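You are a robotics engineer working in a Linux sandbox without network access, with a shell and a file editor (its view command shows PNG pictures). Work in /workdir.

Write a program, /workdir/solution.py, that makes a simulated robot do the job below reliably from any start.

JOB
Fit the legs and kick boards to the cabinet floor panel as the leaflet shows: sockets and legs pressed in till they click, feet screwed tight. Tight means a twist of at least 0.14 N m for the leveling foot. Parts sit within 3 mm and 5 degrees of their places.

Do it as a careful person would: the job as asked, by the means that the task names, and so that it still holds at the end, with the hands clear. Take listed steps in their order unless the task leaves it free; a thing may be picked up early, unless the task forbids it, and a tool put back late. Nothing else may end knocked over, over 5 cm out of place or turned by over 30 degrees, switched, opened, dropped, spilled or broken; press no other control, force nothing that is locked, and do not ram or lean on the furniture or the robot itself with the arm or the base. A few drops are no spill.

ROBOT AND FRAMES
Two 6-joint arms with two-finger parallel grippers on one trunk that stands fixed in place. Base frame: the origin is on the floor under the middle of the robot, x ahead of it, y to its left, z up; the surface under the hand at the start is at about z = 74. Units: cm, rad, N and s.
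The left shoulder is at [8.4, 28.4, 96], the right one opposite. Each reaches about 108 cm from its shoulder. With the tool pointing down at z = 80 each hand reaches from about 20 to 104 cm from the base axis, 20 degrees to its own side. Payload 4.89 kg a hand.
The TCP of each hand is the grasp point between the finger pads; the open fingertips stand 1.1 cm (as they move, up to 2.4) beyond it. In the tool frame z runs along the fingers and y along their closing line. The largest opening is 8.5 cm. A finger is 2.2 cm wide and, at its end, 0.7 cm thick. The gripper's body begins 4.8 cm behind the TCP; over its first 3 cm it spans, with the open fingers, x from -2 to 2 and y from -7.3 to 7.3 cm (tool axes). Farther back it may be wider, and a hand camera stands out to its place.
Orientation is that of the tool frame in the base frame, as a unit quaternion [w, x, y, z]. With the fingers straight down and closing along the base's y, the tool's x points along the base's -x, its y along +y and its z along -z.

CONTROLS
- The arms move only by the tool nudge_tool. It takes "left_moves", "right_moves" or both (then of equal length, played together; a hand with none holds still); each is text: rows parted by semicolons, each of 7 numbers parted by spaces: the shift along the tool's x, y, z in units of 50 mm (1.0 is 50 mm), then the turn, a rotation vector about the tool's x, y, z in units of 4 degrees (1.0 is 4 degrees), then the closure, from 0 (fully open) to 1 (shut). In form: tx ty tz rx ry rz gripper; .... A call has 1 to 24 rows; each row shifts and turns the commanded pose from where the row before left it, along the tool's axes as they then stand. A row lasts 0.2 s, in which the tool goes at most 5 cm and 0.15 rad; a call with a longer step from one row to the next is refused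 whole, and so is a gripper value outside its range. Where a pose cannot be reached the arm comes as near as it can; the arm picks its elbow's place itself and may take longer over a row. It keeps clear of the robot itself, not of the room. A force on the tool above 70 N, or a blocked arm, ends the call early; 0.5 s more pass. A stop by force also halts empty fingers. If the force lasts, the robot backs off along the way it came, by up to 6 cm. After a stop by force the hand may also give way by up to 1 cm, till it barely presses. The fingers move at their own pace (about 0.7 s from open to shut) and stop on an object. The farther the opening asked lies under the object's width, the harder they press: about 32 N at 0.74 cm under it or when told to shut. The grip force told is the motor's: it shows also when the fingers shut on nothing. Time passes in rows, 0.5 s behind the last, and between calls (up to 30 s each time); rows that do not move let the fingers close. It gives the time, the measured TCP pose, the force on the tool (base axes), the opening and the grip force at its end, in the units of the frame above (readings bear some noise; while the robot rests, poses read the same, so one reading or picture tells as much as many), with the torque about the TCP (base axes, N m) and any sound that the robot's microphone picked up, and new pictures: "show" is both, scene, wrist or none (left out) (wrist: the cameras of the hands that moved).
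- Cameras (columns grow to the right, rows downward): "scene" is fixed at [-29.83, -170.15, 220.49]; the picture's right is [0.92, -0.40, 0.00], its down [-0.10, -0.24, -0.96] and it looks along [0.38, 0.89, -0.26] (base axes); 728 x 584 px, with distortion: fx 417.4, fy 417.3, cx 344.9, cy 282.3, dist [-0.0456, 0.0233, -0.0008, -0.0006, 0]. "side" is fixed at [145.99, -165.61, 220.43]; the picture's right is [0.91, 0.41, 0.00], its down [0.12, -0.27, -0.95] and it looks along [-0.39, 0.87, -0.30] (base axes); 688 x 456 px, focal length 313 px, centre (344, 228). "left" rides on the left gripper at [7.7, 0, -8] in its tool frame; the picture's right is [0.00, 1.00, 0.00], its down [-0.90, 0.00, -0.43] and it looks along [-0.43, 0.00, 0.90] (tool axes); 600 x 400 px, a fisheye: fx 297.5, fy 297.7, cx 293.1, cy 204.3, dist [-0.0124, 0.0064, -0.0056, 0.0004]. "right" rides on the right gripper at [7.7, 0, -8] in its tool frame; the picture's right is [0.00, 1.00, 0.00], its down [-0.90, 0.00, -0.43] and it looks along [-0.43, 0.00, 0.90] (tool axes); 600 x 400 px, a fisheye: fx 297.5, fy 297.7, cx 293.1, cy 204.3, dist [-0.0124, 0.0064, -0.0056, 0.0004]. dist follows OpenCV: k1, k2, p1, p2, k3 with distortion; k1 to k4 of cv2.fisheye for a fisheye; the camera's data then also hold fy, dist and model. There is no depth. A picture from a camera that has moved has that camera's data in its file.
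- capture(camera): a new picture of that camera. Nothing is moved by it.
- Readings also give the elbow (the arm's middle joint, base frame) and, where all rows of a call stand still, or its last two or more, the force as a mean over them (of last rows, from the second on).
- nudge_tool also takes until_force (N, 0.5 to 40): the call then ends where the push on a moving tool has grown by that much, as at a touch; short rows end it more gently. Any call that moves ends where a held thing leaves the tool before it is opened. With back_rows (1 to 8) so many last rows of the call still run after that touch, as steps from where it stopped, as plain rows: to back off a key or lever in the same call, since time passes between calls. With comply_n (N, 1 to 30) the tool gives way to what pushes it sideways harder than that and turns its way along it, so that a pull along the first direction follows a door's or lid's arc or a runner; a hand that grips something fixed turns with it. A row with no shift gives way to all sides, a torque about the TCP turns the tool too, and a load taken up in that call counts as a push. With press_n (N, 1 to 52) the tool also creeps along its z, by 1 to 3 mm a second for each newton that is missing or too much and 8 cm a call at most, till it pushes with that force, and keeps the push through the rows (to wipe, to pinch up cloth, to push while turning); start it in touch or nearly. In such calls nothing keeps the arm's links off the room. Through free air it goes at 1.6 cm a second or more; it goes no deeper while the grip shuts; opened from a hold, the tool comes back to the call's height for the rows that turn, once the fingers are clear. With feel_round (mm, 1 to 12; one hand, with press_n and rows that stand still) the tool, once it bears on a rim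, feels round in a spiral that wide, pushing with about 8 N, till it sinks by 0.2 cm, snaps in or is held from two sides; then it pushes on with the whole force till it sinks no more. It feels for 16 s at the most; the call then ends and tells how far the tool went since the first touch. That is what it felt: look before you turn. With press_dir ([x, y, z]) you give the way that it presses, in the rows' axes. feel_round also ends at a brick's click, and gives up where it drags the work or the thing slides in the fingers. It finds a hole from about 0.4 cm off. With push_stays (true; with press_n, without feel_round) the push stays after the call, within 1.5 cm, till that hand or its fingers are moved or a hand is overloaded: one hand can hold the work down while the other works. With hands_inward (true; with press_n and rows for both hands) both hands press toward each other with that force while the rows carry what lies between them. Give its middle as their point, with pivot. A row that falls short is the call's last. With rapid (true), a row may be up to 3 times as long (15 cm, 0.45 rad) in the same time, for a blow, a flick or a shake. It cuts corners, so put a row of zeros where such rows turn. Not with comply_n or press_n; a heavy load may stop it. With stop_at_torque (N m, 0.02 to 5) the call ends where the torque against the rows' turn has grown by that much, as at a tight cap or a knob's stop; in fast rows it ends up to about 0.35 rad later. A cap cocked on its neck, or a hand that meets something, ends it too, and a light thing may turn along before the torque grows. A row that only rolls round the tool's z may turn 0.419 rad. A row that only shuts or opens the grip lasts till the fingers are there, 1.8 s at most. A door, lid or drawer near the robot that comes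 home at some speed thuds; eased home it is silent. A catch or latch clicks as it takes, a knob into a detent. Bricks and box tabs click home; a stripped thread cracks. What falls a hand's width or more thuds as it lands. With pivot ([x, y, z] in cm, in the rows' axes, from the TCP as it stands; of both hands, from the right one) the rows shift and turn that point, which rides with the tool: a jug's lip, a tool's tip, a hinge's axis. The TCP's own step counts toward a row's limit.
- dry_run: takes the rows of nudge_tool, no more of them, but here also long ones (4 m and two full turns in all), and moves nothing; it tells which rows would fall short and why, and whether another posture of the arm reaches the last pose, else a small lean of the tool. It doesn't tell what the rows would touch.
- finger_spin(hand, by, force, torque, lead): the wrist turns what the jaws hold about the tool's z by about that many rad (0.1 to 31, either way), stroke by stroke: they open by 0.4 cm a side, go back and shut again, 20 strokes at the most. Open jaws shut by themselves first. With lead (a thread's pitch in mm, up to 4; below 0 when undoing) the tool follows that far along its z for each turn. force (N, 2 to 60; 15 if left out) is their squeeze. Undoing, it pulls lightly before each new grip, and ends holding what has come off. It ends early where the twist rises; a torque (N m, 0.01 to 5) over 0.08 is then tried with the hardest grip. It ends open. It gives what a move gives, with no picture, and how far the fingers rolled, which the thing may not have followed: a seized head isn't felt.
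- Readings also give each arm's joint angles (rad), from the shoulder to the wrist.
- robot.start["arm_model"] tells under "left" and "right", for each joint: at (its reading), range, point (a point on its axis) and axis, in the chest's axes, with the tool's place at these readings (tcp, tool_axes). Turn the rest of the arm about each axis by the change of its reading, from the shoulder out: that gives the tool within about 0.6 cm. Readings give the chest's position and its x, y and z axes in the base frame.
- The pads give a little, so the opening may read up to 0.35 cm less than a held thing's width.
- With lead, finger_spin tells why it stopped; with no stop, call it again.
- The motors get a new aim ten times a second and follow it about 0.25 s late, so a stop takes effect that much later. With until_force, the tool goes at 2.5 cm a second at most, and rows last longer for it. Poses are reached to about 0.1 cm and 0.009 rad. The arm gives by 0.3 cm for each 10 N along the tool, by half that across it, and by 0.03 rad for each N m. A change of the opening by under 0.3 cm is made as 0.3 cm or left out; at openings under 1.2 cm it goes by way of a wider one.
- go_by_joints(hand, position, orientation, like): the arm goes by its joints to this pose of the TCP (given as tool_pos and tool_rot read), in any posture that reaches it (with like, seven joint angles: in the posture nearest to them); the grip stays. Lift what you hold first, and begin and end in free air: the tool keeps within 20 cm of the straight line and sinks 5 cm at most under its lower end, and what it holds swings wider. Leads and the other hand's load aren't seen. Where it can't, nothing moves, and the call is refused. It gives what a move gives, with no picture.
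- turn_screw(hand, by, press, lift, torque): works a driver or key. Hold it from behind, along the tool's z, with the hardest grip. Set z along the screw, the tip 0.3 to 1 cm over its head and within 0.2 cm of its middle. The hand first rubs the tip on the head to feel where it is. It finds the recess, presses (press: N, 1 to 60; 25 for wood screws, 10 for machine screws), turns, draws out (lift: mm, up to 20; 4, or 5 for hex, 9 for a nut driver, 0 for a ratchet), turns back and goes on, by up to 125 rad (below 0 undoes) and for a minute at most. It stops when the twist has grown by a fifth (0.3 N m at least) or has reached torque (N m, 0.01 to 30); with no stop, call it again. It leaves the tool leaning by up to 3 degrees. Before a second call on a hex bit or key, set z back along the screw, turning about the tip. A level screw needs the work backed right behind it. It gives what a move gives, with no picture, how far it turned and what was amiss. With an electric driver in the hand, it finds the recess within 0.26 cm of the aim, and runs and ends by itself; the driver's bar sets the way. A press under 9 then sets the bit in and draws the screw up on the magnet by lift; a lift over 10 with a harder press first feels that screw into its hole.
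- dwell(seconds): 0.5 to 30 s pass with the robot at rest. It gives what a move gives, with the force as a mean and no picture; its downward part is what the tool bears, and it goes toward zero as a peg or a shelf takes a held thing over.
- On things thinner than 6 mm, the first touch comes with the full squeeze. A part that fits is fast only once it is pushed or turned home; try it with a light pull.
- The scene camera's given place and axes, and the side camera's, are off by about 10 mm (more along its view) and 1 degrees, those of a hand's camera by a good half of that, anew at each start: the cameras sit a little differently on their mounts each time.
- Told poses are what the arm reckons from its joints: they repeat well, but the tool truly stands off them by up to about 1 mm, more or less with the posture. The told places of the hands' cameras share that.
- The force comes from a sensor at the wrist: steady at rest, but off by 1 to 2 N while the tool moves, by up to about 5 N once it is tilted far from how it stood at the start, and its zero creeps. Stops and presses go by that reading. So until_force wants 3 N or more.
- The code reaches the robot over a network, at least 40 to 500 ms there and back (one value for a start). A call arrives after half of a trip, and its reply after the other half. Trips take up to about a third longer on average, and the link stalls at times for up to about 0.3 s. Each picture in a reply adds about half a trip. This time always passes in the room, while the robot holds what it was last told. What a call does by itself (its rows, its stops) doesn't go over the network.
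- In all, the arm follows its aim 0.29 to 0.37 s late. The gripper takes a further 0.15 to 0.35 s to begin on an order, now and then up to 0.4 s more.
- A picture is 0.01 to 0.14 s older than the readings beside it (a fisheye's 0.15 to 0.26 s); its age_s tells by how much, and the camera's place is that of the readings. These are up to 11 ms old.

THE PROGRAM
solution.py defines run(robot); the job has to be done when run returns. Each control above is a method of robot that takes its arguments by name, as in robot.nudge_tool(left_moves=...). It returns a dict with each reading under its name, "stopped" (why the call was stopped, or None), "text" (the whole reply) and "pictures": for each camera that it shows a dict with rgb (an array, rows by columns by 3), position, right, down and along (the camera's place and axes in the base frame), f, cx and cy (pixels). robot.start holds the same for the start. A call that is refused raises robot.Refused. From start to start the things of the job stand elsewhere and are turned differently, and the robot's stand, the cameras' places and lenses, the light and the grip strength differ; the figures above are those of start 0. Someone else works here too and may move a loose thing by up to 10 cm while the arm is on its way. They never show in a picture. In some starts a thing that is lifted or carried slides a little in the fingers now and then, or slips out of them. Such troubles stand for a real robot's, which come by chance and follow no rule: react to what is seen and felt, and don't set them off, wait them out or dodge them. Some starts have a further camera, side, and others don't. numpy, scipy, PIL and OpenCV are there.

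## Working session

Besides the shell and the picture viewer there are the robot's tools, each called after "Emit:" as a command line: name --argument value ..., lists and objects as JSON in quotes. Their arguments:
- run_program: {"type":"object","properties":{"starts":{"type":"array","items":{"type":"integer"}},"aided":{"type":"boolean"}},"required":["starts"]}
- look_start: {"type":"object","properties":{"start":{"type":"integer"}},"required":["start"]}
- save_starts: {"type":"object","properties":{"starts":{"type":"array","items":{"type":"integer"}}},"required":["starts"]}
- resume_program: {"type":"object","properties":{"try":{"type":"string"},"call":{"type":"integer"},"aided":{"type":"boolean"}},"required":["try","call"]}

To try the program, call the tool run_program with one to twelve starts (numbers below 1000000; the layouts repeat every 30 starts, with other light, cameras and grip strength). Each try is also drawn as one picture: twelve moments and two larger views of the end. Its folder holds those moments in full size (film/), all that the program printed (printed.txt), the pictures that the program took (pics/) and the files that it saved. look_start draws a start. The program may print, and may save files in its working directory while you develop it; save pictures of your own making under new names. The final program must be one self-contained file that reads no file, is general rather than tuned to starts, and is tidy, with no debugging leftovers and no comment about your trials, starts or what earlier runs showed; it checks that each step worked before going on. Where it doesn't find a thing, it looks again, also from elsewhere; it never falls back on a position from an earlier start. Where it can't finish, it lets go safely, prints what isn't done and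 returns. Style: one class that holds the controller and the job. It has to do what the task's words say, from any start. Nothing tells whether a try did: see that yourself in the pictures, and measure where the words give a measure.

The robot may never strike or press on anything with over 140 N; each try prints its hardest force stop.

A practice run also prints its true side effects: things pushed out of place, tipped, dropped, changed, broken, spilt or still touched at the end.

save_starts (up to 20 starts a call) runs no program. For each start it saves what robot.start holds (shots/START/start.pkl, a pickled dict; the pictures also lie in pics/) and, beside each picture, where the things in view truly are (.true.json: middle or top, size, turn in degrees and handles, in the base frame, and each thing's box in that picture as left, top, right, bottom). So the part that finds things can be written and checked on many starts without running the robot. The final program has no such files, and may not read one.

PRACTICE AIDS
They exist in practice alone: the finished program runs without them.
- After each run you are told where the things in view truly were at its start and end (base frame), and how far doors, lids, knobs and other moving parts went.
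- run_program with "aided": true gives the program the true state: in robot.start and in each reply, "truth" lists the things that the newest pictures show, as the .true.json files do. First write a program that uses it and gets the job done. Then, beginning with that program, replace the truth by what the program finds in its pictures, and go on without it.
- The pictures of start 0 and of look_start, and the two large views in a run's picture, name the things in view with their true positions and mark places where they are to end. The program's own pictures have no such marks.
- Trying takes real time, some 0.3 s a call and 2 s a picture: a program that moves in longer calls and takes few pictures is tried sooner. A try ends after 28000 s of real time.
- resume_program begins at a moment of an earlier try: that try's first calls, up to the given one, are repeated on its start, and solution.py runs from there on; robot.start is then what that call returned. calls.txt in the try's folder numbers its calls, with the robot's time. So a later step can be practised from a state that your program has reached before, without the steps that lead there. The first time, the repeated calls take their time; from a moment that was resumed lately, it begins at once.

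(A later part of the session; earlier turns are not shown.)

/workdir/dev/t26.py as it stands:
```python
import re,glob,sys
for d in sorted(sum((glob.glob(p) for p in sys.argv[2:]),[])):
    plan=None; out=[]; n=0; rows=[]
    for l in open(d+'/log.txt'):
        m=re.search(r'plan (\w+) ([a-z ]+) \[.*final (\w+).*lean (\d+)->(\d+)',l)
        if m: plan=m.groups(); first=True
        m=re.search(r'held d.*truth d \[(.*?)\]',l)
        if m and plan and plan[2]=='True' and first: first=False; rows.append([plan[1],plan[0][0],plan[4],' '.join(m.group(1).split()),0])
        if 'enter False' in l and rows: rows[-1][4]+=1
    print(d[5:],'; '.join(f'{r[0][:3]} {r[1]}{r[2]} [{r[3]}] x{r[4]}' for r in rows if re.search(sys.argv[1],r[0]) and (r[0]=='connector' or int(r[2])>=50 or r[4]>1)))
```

```bash
cd /workdir; awk '/===== connector/{f=1} f' runs/017_start63/log.txt | head -14 | cut -c1-230; echo; grep -B22 -A14 -m1 TROUBLE runs/017_start88/log.txt | cut -c1-230; python3 dev/t26.py . 'runs/017_*'
```

```text
[ 231  546.6    86] ===== connector [-12.3 -13.3]
[ 231  546.6    89] plan right connector [102.55 -29.2   76.1 ] tilt 90.0 az 2.4 cost 14.6 final False open 5.1 lean 20->20 cam [ -5.78   0.6  -10.52] tcp [-0.9   0.6  -0.55] goal [ 73.14 -30.77  77.36] (3.2s)
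[ 237  563.4    94] inspect connector [102.53 -29.21  76.11] tilt 90.0 az 2.4 0.65 moved [0.03 0.07] | truth d [-0.1  -0.01  0.01] yaw -88.0 tilt 90
[ 237  563.4    97] plan right connector [102.53 -29.21  76.11] tilt 90.0 az 2.4 cost 14.5 final False open 5.1 lean 20->20 cam [ -5.78   0.6  -10.52] tcp [-0.9   0.6  -0.55] goal [ 73.14 -30.77  77.36] (3.0s)
[ 242  579.5    97] take [102.54 -29.18  76.08] tilt 89.5 az 2.5 moved [0.05 0.58] score [0.61] gap 3.04 36.6 F [1.8 2.  1.2] | truth d [-0.08  0.02 -0.12] yaw -88.0 tilt 90
[ 247  587.9    97]   held d [-0.25 -0.04 -0.04] [-0.03 -0.1   0.19] score [0.49 0.49] | truth d [ 0.1   0.05 -0.02] yaw -90.0 tilt 90
[ 249  592.6    97]   row STOP err [0.24 0.37] r p [ 72.34 -30.21  78.11] F [1.4 2.  2.5] T [-0.23  0.29 -0.05] gap 3.04 in row 14 (right hand): force; 's line, as far along as the to
[ 251  596.7    97] plan right connector [ 73.14 -30.77  77.36] tilt 90.1 az 0.1 cost 4.6 final True open 5.1 lean 30->60 cam [-11.9    0.6    0.58] tcp [-1.12  0.6   3.25] goal [ 70.29 -20.5   83.95] (0.0s)
[ 257  610.6   102] inspect connector [ 72.95 -30.82  77.26] tilt 89.6 az 0.3 0.62 moved [0.22 0.69] | truth d [-0.05 -0.03 -0.05] yaw -89.0 tilt 90
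[ 257  610.6   102] plan right connector [ 72.95 -30.82  77.26] tilt 89.6 az 0.3 cost 4.6 final True open 5.1 lean 30->60 cam [-11.9    0.6    0.58] tcp [-1.12  0.6   3.25] goal [ 70.29 -20.5   83.95] (0.0s)
[ 262  624.9   102] take [ 73.07 -30.8   77.24] tilt 89.8 az 0.3 moved [0.13 0.21] score [0.8] gap 3.04 37.1 F [-0.1  0.7  1.1] | truth d [ 0.07  0.09 -0.06] yaw -90.0 tilt 90
[ 264  629.4   102]   LOST r p [ 76.21 -30.28  94.31] F [-0.7  0.5  0.5] T [-0.04 -0.12  0.05] gap 0.0 in row 6 (right hand): the held thing left the tool; the comma
[ 264  629.4   102] TROUBLE the connector is not in the fingers
[ 264  629.4   102] ===== connector [-12.3 -13.3]

[ 235  615.3   126]   held d [ 0.02 -0.01 -0.01] [ 0.05  0.21 -0.05] score [0.63 0.64] | truth d [ 0.05 -0.1  -0.04] yaw 86.0 tilt 179
[ 235  615.3   126]   panel d [ 0.05 -0.01 -0.04] [ 0.01 -0.02  0.05] score 0.54 | truth d [ 0.26 -0.17  0.05] yaw -180.0 tilt 0
[ 241  626.0   126]   sink 0.87 5 stop r p [66.31 10.89 83.65] F [2.1 4.8 5.9] T [-0.23  1.02 -0.66] gap 3.16 in row 8 (right hand): force; 's line, as far along as the too
[ 242  627.6   126]   sink 0.57 5 stop r p [66.33 10.88 83.66] F [2.2 5.3 5.8] T [-0.24  1.01 -0.71] gap 3.16 in row 5 (right hand): force; 's line, as far along as the too
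[ 243  629.0   126] enter False 0.99 lined [ 0.04  0.02 -0.08] [-0.16 -0.22  0.16]
[ 247  636.0   126]   sink 1.03 5 stop r p [66.55 10.81 83.71] F [2.6 5.6 6.3] T [-0.25  0.94 -0.75] gap 3.16 in row 10 (right hand): force; 's line, as far along as the to
[ 248  637.7   126]   sink 0.64 5 stop r p [66.59 10.8  83.73] F [3.1 5.5 6.8] T [-0.25  0.95 -0.71] gap 3.16 in row 5 (right hand): force; 's line, as far along as the too
[ 249  639.1   126] enter False 1.03 lined [-0.07 -0.03  0.08] [-0.16 -0.22  0.16]
[ 253  645.8   126]   sink 0.93 5 stop r p [66.51 10.78 83.74] F [2.6 5.5 6.4] T [-0.23  0.95 -0.73] gap 3.16 in row 8 (right hand): force; 's line, as far along as the too
[ 254  647.5   126]   sink 0.67 5 stop r p [66.48 10.78 83.72] F [2.7 5.7 7. ] T [-0.22  0.95 -0.73] gap 3.16 in row 5 (right hand): force; 's line, as far along as the too
[ 255  648.9   126] enter False 0.97 lined [ 0.03  0.02 -0.02] [0.16 0.1  0.1 ]
[ 259  655.8   126]   sink 0.93 5 stop r p [66.52 10.98 83.76] F [3.  5.7 6.4] T [-0.19  0.94 -0.7 ] gap 3.16 in row 9 (right hand): force; 's line, as far along as the too
[ 260  657.5   126]   sink 0.68 5 stop r p [66.52 10.98 83.76] F [3.3 5.9 7.1] T [-0.18  0.89 -0.71] gap 3.16 in row 5 (right hand): force; 's line, as far along as the too
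[ 261  659.0   126] enter False 0.98 lined [-0.    0.03 -0.02] [ 0.22 -0.06  0.01]
[ 267  672.9   130]   panel d [-0.16  0.02 -0.04] [ 0.09 -0.05  0.12] score 0.69 | truth d [ 0.1  -0.15  0.02] yaw -180.0 tilt 0
[ 269  681.0   130]   held d [-0.03  0.02  0.02] [ 0.04  0.48 -0.05] score [0.67 0.67] | truth d [ 0.05 -0.11  0.09] yaw 86.0 tilt 179
[ 269  681.0   130]   panel d [ 0.04 -0.02  0.05] [-0.02 -0.11 -0.13] score 0.52 | truth d [ 0.14 -0.16  0.06] yaw -180.0 tilt 0
[ 275  691.9   130]   sink 0.96 5 stop r p [66.25 10.75 83.61] F [2.1 6.2 4.3] T [-0.2   0.99 -0.74] gap 3.16 in row 9 (right hand): force; 's line, as far along as the too
[ 276  694.9   130]   sink 0.57 5 free r p [66.23 10.76 83.04] F [0.4 6.  6.1] T [-0.22  1.05 -0.73] gap 3.16 
[ 276  694.9   130] enter True -0.55 lined [ 0.05 -0.06  0.01] [0.09 0.25 0.01]
[ 278  701.6   130]   sink 1.75 28 free r p [66.34 10.78 81.53] F [-2.3  4.9 21.9] T [-0.34  1.03 -0.7 ] gap 3.16 
[ 279  704.7   130]   sink 0.24 36 free r p [66.43 10.77 81.36] F [-3.6  4.  36.9] T [-0.35  0.6  -0.68] gap 3.2 
[ 279  704.7   130] TROUBLE 44 is not a number from 0.5 to 40
[ 279  704.7   130]   release at -0.17
[ 281  709.9   130] ===== leg [-8.5 -9.5]
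[ 283  713.2   131]   panel d [ 0.04  0.01 -0.01] [ 0.02 -0.    0.07] score 0.63 | truth d [ 0.18 -0.15  0.05] yaw -180.0 tilt 0
[ 283  713.2   131]   part leg True 0.44 [ 0.02 -0.04 -0.05] tilt 0.2 az 0.0
[ 287  726.0   131]   sink 0.37 25 free r p [68.02 10.78 87.09] F [-4.4 -2.7 27.9] T [0.06 0.27 0.02] gap 0.0 
[ 288  730.2   131]   sink 0.35 35 free r p [68.05 10.8  87.1 ] F [-8.4 -5.5 51.2] T [-0.04  0.55  0.02] gap 0.0 
[ 288  730.2   131] TROUBLE 45 is not a number from 0.5 to 40
[ 290  734.1   131] ===== leg [-8.5 -9.5]
[ 292  736.5   131]   panel d [-0.   -0.01 -0.  ] [ 0.01 -0.   -0.01] score 0.62 | truth d [ 0.17 -0.16  0.05] yaw -180.0 tilt 0
[ 292  736.5   132]   part leg True 0.43 [ 0.02 -0.03 -0.1 ] tilt 0.4 az 0.0
[ 296  748.7   132]   sink 0.37 25 free r p [68.07 10.9  87.1 ] F [-5.2 -4.7 28. ] T [0.02 0.26 0.02] gap 0.0 
[ 297  753.0   132]   sink 0.36 35 free r p [68.06 10.91 87.09] F [-7.4 -8.  51.7] T [-0.11  0.5   0.02] gap 0.0 
[ 297  753.0   132] TROUBLE 45 is not a number from 0.5 to 40
[ 299  757.1   132] ===== leg [-8.5 -9.5]
017_start32 leg r50 [0.01 -0.18 0.01] x0; leg r60 [-0.08 -0.06 -0.07] x0; leg r70 [-0.13 -0.07 -0.07] x18; leg r50 [-0.07 -0.12 0.03] x0; con r50 [-0.01 -0.13 0.03] x0
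017_start34 leg r60 [-0.14 0.09 0.13] x1; leg r50 [-0.05 -0.01 0.02] x0; leg r70 [-0.05 -0.09 0.07] x0; con r0 [0.03 -0.01 -0.01] x0
017_start36 soc l20 [-0. -0.04 0.28] x6; leg r50 [0.11 -0. 0.11] x0; leg r70 [-0.05 0.06 0.09] x2; con r0 [0.07 0.18 -0.35] x0; con r50 [0.05 -0.1 0.08] x0
017_start38 leg l50 [-0.09 -0.14 0.] x0; leg r70 [-0.04 -0.02 0.06] x1; con r0 [0.14 -0.06 -0.15] x0
017_start63 
017_start72 leg r60 [0.15 -0.03 0.12] x1; leg r70 [0.11 -0.04 0.09] x1; con r0 [0.13 -0.1 -0.11] x0
017_start86 leg r60 [-0.03 0.04 0.07] x0; con r0 [-0.04 0.15 -0.11] x0
017_start88 leg r60 [0.17 -0.12 0.09] x1; leg r50 [-0.02 -0.08 0.13] x0; leg r70 [0.01 -0.14 0.06] x6
```

```bash
cd /workdir && for s in 34 36 38; do echo "## $s"; grep -B5 TROUBLE runs/017_start$s/log.txt | cut -c1-230; done
```

```text
## 34
[ 191  485.8    90]   release at -0.04
[ 193  490.8    90] secure True
[ 193  490.8    90] ===== leg [-8.5 -9.5]
[ 193  490.8    90] plan right leg [ 73.9  -29.11  76.79] tilt 90.0 az -88.0 cost 6.2 final True open 5.2 lean 20->70 cam [-11.27  -0.    -1.69] tcp [-1.12  0.    2.81] goal [ 70.31 -18.34  80.56] (0.7s)
[ 204  521.4    96] inspect leg [ 73.9  -29.11  76.79] tilt 90.0 az -88.0 0.76 moved [0. 0.] | truth d [-3.3   6.09 -0.01] yaw -166.0 tilt 90
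[ 204  521.4    96] TROUBLE no leg is found
--
[ 220  557.3   164] missing {}
[ 220  557.3   165] plan right leg [ 77.22 -35.27  76.79] tilt 90.0 az -76.0 cost 7.3 final True open 5.2 lean 25->70 cam [-6.16  1.65 11.02] tcp [-1.44  0.39  1.04] goal [ 70.25 -18.36  80.51] (1.1s)
[ 225  598.8   167] inspect leg [ 77.24 -35.36  76.79] tilt 90.1 az -75.7 0.73 moved [0.09 0.29] | truth d [ 0.04 -0.16 -0.01] yaw -166.0 tilt 90
[ 225  598.8   168] plan right leg [ 77.24 -35.36  76.79] tilt 90.1 az -75.7 cost 7.5 final True open 5.2 lean 25->70 cam [-6.16  1.65 11.02] tcp [-1.44  0.39  1.04] goal [ 70.25 -18.36  80.51] (0.7s)
[ 229  610.9   168] take [ 77.24 -35.36  76.79] tilt 90.1 az -75.7 moved [0. 0.] score [0.] gap 5.11 0.1 F [ 1.2 -0.1  0.1] | truth d [ 0.04 -0.16 -0.01] yaw -166.0 tilt 90
[ 229  610.9   168] TROUBLE the leg is not where it was
## 36
[ 343  839.0   112]   release at 7.80
[ 345  843.1   112]   sound heard: thud
[ 345  843.1   112] secure False
[ 347  847.4   112]   panel d [ 0.02 -0.03  0.01] [ 0.01 -0.02  0.  ] score 0.61 | truth d [ 0.13 -0.14  0.06] yaw -90.0 tilt 0
[ 347  847.4   113]   part connector False 0.13 
[ 347  847.4   113] TROUBLE the connector is not at its place
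## 38
[ 223  535.3    88] secure True
[ 223  535.3    88] ===== side board [  1.36 -13.3 ]
[ 223  535.3    88] plan right side board [ 85.31 -59.15  78.15] tilt 0.1 az -1.5 cost 0.3 final True open 3.2 lean 0->0 cam [-11.06   0.    11.39] tcp [-3.36  0.    3.39] goal [ 82.26 -26.09  79.98] (0.0s)
[ 228  546.2    88] take [ 85.33 -59.15  78.16] tilt 0.5 az -1.6 moved [0.02 0.44] score [0.77] gap 1.19 30.2 F [ 0.2 -0.2  0.1] | truth d [ 0.1  -0.03  0.08] yaw -2.0 tilt 1
[ 231  551.5    88]   LOST r p [ 80.21 -42.06  89.22] F [ 0.3 -0.8  0.2] T [0.15 0.04 0.01] gap 0.0 in row 5 (right hand): the held thing left the tool; the comma
[ 231  551.5    88] TROUBLE the side board is not in the fingers
--
[ 265  649.0   139] ===== connector [-12.3 -13.3]
[ 265  649.0   141] plan right connector [ 99.13 -36.7   74.95] tilt 90.0 az 172.6 cost 8.5 final False open 5.1 lean 30->60 cam [ 5.    0.6  13.92] tcp [1.92 0.6  3.25] goal [ 68.26 -40.91  79.24] (2.1s)
[ 270  660.3   146] inspect connector [ 99.27 -35.46  75.08] tilt 88.4 az 172.8 0.64 moved [  1.25 177.72] | truth d [ 0.08 -0.03 -1.04] yaw 95.0 tilt 90
[ 270  660.3   148] plan right connector [ 99.27 -35.46  75.08] tilt 88.4 az 172.8 cost 8.6 final False open 5.1 lean 38->50 cam [-2.55  0.6  14.8 ] tcp [-1.38  0.6   3.75] goal [ 68.26 -35.91  79.24] (2.5s)
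[ 273  673.6   148] take [ 99.27 -35.46  75.08] tilt 88.4 az 172.8 moved [0. 0.] score [0.32] gap 5.13 0.0 F [ 0.8  0.5 -0.2] | truth d [ 0.08 -0.03 -1.04] yaw 95.0 tilt 90
[ 273  673.6   148] TROUBLE the connector is not where it was
```

```bash
cd /workdir && grep -E '=====|plan |inspect|take' runs/017_start88/log.txt | sed -n '13,40p' | cut -c1-200; grep -A16 -m1 'soc' <(grep -B8 -A12 -m1 'enter False' runs/017_start36/log.txt) | cut -c1-170;  awk '/===== connector/{f=1} f' runs/017_start36/log.txt | sed -n '5,22p' | cut -c1-200
```

```text
[ 104  282.8    76] ===== leg [-8.5  9.5]
[ 104  282.8    81] plan left leg [ 85.14 -14.95  75.61] tilt 90.0 az 153.6 cost 8.5 final True open 4.2 lean 25->70 cam [-6.16  1.65 11.02] tcp [-1.44  0.39  1.04] goal [86.91 11.06 80.61] (4.6s)
[ 109  297.8    83] inspect leg [ 85.16 -14.83  75.61] tilt 90.0 az -26.5 0.65 moved [  0.12 179.99] | truth d [0.06 0.07 0.01] yaw 63.0 tilt 90
[ 109  297.8    89] plan left leg [ 62.51 -20.3   76.76] tilt 90.0 az -66.8 cost 8.6 final False open 5.2 lean 0->0 cam [-9.19  0.    8.2 ] tcp [-1.19  0.    0.5 ] goal [73.48  2.46 77.47] (6.1s)
[ 114  316.9    91] inspect leg [ 62.56 -20.27  76.81] tilt 90.0 az -66.8 0.7 moved [0.07 0.07] | truth d [ 0.16 -0.07  0.01] yaw 27.0 tilt 89
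[ 114  316.9    98] plan left leg [ 62.56 -20.27  76.81] tilt 90.0 az -66.8 cost 8.6 final False open 5.2 lean 0->0 cam [-9.19 -0.   -7.2 ] tcp [-1.19  0.    0.5 ] goal [77.48  2.49 77.47] (7.0s)
[ 119  335.7    98] take [ 62.57 -20.21  76.84] tilt 91.2 az -66.7 moved [0.07 1.17] score [0.65] gap 3.12 27.0 F [-0.1  0.   0.4] | truth d [-0.03 -0.11  0.04] yaw 24.0 tilt 90
[ 128  354.4    99] plan right leg [77.48  2.49 77.47] tilt 90.0 az -44.6 cost 5.8 final True open 5.2 lean 30->60 cam [-11.81   0.    -1.57] tcp [-1.03  0.    1.1 ] goal [86.91 11.06 80.61] (1.1s)
[ 134  373.7   101] inspect leg [77.45  2.56 77.39] tilt 89.9 az -44.4 0.69 moved [0.11 0.21] | truth d [ 0.05 -0.04 -0.01] yaw 45.0 tilt 90
[ 134  373.7   102] plan right leg [77.45  2.56 77.39] tilt 89.9 az -44.4 cost 5.8 final True open 5.2 lean 30->60 cam [-11.81  -0.    -1.57] tcp [-1.03 -0.    1.1 ] goal [86.91 11.06 80.61] (0.7s)
[ 139  386.9   102] take [77.42  2.53 77.46] tilt 89.7 az -44.7 moved [0.08 0.33] score [0.72] gap 3.16 26.7 F [ 0.5 -2.1  0.9] | truth d [ 0.02 -0.07  0.06] yaw 45.0 tilt 90
[ 164  439.8   103] ===== leg [8.5 9.5]
[ 164  439.8   109] plan right leg [ 84.94 -24.14  76.82] tilt 89.9 az -5.3 cost 9.3 final False open 5.2 lean 15->0 cam [-9.26  2.48 -7.2 ] tcp [-1.54  0.41  0.5 ] goal [ 68.17 -20.66  76.76] (6.5s)
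[ 170  462.8   111] inspect leg [ 85.01 -24.11  76.79] tilt 90.0 az -5.1 0.69 moved [0.08 0.22] | truth d [ 0.11 -0.11 -0.01] yaw 85.0 tilt 90
[ 170  462.8   119] plan right leg [ 85.01 -24.11  76.79] tilt 90.0 az -5.1 cost 9.3 final False open 5.2 lean 15->0 cam [-9.26  2.48 -7.2 ] tcp [-1.54  0.41  0.5 ] goal [ 68.17 -20.66  76.76] (7.9s)
[ 175  483.1   120] take [ 84.99 -24.16  76.81] tilt 91.2 az -5.7 moved [0.05 1.32] score [0.69] gap 3.16 26.8 F [-0.1 -0.5  0.5] | truth d [ 0.09 -0.06  0.01] yaw 85.0 tilt 90
[ 182  497.7   120] plan right leg [ 68.17 -20.66  76.76] tilt 89.9 az -7.1 cost 4.6 final True open 5.2 lean 40->50 cam [-11.58   3.1    2.41] tcp [-0.88  0.24  3.17] goal [86.88 -6.11 80.6 ] (0.2s)
[ 188  513.5   122] inspect leg [ 68.22 -20.46  76.8 ] tilt 90.0 az -6.6 0.69 moved [ 0.22 14.96] | truth d [ 0.12 -0.06 -0.  ] yaw 83.0 tilt 90
[ 188  513.5   123] plan right leg [ 68.22 -20.46  76.8 ] tilt 90.0 az -6.6 cost 4.7 final True open 5.2 lean 40->50 cam [-11.99   0.     2.41] tcp [-0.91  0.    3.17] goal [86.88 -6.11 80.6 ] (0.1s)
[ 193  527.7   123] take [ 68.16 -20.51  76.81] tilt 89.2 az -6.9 moved [0.08 0.83] score [0.77] gap 3.16 27.0 F [ 0.9 -3.1  1.1] | truth d [ 0.06 -0.11  0.01] yaw 84.0 tilt 90
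[ 205  557.4   123] ===== leg [-8.5 -9.5]
[ 205  557.4   125] plan right leg [ 85.16 -14.83  75.61] tilt 90.0 az -26.5 cost 6.6 final True open 4.2 lean 25->70 cam [-11.25  -3.01  -3.46] tcp [-1.44 -0.39  1.04] goal [67.95 10.94 80.59] (1.4s)
[ 212  574.2   125] take [ 85.09 -14.95  75.64] tilt 90.4 az -26.2 moved [0.13 0.51] score [0.72] gap 3.16 26.7 F [ 0.5 -1.4  1.2] | truth d [-0.01 -0.15  0.04] yaw 63.0 tilt 90
[ 281  709.9   130] ===== leg [-8.5 -9.5]
[ 290  734.1   131] ===== leg [-8.5 -9.5]
[ 299  757.1   132] ===== leg [-8.5 -9.5]
[ 308  779.8   132] ===== leg [-8.5 -9.5]
[ 317  802.9   133] ===== leg [-8.5 -9.5]
[  36  101.9    76] ===== socket [ 8.5 -9.5]
[  36  101.9    76] plan left socket [67.83 17.84 77.1 ] tilt 0.0 az -155.4 cost 0.8 final True open 6.1 lean 20->20 cam [ 2.67 -9.96  6.91] tcp [ 0.09 -0.33  2.03] goal 
[  41  135.5    76] take [67.9  17.78 77.12] tilt 0.9 az -155.4 moved [0.1  0.85] score [0.67] gap 4.08 33.1 F [-1.   0.6  4.2] | truth d [ 0.2  -0.12  0.02] yaw -85.0 ti
[  44  141.3    76]   held d [ 0.24 -0.09 -0.1 ] [ 0.24  0.65 -0.66] score [0.56 0.57] | truth d [-0.   -0.04  0.28] yaw -79.0 tilt 0
[  44  141.3    76]   panel d [0.1  0.04 0.06] [-0.02 -0.03  0.  ] score 0.68 | truth d [ 0.14 -0.08  0.06] yaw -90.0 tilt 0
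[  50  152.8    76]   sink 1.01 12 stop l p [ 86.73 -13.06  79.94] F [-1.4  0.1  0.4] T [-0.03 -0.15  0.04] gap 4.08 in row 13 (left hand): force; 's line, as far along a
[  51  156.0    76]   sink 0.73 12 stop l p [ 86.71 -13.06  79.94] F [-1.3  0.3  0.4] T [-0.05 -0.15  0.02] gap 4.08 in row 12 (left hand): force; 's line, as far along a
[  52  157.5    76] enter False 0.96 lined [ 0.08 -0.    0.06] [ 0.29 -0.13 -0.03]
[  54  159.5    77]   held d [0.   0.02 0.01] [ 0.19 -0.14 -0.03] score [0.56 0.56] | truth d [-0.08  0.03  0.27] yaw -79.0 tilt 2
[  54  159.5    77]   panel d [ 0.02  0.   -0.01] [-0.01 -0.   -0.02] score 0.68 | truth d [ 0.17 -0.08  0.05] yaw -90.0 tilt 0
[  60  171.5    77]   sink 1.00 12 stop l p [ 86.62 -13.13  79.97] F [-1.   1.  -0.6] T [-0.05 -0.15  0.02] gap 4.08 in row 15 (left hand): force; 's line, as far along a
[  61  174.6    77]   sink 0.75 12 stop l p [ 86.61 -13.12  79.97] F [-0.6  0.3 -0.9] T [-0.07 -0.15  0.02] gap 4.08 in row 12 (left hand): force; 's line, as far along a
[  62  176.0    77] enter False 0.94 lined [-0.04 -0.07  0.05] [0.11 0.02 0.06]
[  64  178.0    77]   held d [ 0.01 -0.02 -0.02] [-0.04 -0.01  0.  ] score [0.49 0.49] | truth d [-0.13 -0.05  0.27] yaw -79.0 tilt 1
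[  64  178.0    77]   panel d [-0.04 -0.03 -0.01] [ 0.   -0.02  0.04] score 0.70 | truth d [ 0.13 -0.11  0.04] yaw -90.0 tilt 0
[  70  189.8    77]   sink 0.90 12 stop l p [ 86.55 -13.03  79.93] F [-1.5  0.6 -0.6] T [-0.09 -0.16  0.01] gap 4.08 in row 15 (left hand): force; 's line, as far along a
[  71  192.9    77]   sink 0.73 12 stop l p [ 86.45 -12.95  79.76] F [-3.1  1.8 -0.7] T [-0.04 -0.08  0.  ] gap 4.08 in row 12 (left hand): force; 's line, as far along a
[ 313  769.1   106] take [ 95.3  -29.43  74.94] tilt 89.6 az 72.2 moved [0.25 0.47] score [0.66] gap 3.04 32.2 F [1.2 0.4 0.2] | truth d [0.07 0.18 0.04] yaw 162.0 tilt 90
[ 316  776.6   106]   held d [ 0.05 -0.01  0.01] [-0.42  0.78  0.46] score [0.55 0.55] | truth d [ 0.01  0.05 -0.21] yaw -135.0 tilt 179
[ 320  786.5   107] plan right connector [ 68.29 -30.84  79.28] tilt 179.9 az -42.4 cost 0.2 final True open 5.1 lean 0->0 cam [ -7.7   0.6 -11.9] tcp [ 0.   0.6 -3.9] goal [ 66.08 -17.07  83.99] (0.0
[ 325  799.6   111] inspect connector [ 68.43 -30.78  79.29] tilt 0.0 az 45.9 0.6 moved [  0.15 179.96] | truth d [ 0.11 -0.03 -0.01] yaw -134.0 tilt 180
[ 325  799.6   111] plan right connector [ 68.43 -30.78  79.29] tilt 0.0 az 45.9 cost 0.2 final True open 5.1 lean 0->0 cam [ 0.6 -7.7 11.9] tcp [0.6 0.  3.9] goal [ 66.08 -17.07  83.99] (0.0s)
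[ 330  815.2   111] take [ 68.43 -30.71  79.28] tilt 0.7 az 46.8 moved [0.07 1.14] score [0.56] gap 3.04 33.0 F [ 0.5 -0.2  0.3] | truth d [ 0.01 -0.06 -0.01] yaw -133.0 tilt 180
[ 334  822.5   111]   held d [-0.19 -0.19  0.3 ] [-0.33  1.21 -0.26] score [0.58 0.56] | truth d [ 0.07  0.18 -0.35] yaw -179.0 tilt 179
[ 334  822.5   112]   panel d [ 0.01 -0.01 -0.04] [ 0.01  0.   -0.04] score 0.54 | truth d [ 0.1  -0.11  0.05] yaw -90.0 tilt 0
[ 334  822.5   112]   boards offset [ 0.02  0.01 -0.  ]
[ 340  834.6   112]   sink 0.99 4 stop r p [ 66.55 -17.34  91.93] F [0.5 0.2 1.1] T [-0.03  0.02  0.03] gap 3.04 in row 14 (right hand): force; 's line, as far along as the to
[ 340  834.6   112] enter True -0.36 lined [-0.01  0.    0.04] [ 0.28 -0.08  0.03]
[ 341  836.0   112]   sink 3.20 5 stop r p [ 66.55 -17.31  91.93] F [ 0.7 -0.3  1.3] T [0.04 0.05 0.02] gap 3.04 in row 3 (right hand): force; 's line, as far along as the too
[ 342  837.4   112]   sink 3.80 5 stop r p [ 66.59 -17.3   91.93] F [ 0.5 -0.1  0.9] T [0.02 0.02 0.01] gap 3.04 in row 4 (right hand): force; 's line, as far along as the too
[ 343  839.0   112]   sink 3.80 5 stop r p [ 66.59 -17.3   91.93] F [ 0.6 -0.2  0.9] T [ 0.03 -0.01  0.01] gap 3.04 in row 4 (right hand): force; 's line, as far along as the too
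[ 343  839.0   112]   release at 7.80
[ 345  843.1   112]   sound heard: thud
[ 345  843.1   112] secure False
[ 347  847.4   112]   panel d [ 0.02 -0.03  0.01] [ 0.01 -0.02  0.  ] score 0.61 | truth d [ 0.13 -0.14  0.06] yaw -90.0 tilt 0
```

```bash
cd /workdir; ls dev dev/job; wc -c dev/job/*
```

```text
dev:
__pycache__
all.sh
base.py
build.py
cal
cal0.py
cal0_right.npy
ds.py
harness.py
hooks.py
job
keep
kin.py
m1.py
m2.py
m3.py
mo.py
mont.py
snap
summ.py
summ2.py
t1.py
t10.py
t11.py
t12.py
t13.py
t14.py
t15.py
t16.py
t17.py
t18.py
t19.py
t2.py
t20.py
t21.py
t22.py
t23.py
t24.py
t25.py
t26.py
t27.py
t28.py
t3.py
t4.py
t5.py
t6.py
t7.py
t8.py
t9.py
t_kin.py
top.py
vis.py

dev/job:
a_geometry.py
b_solids.py
c_parts.py
d_vision.py
e_search.py
f_plan.py
g_job.py
 7100 dev/job/a_geometry.py
 4654 dev/job/b_solids.py
 5035 dev/job/c_parts.py
10936 dev/job/d_vision.py
 9860 dev/job/e_search.py
13135 dev/job/f_plan.py
37741 dev/job/g_job.py
88461 total
```

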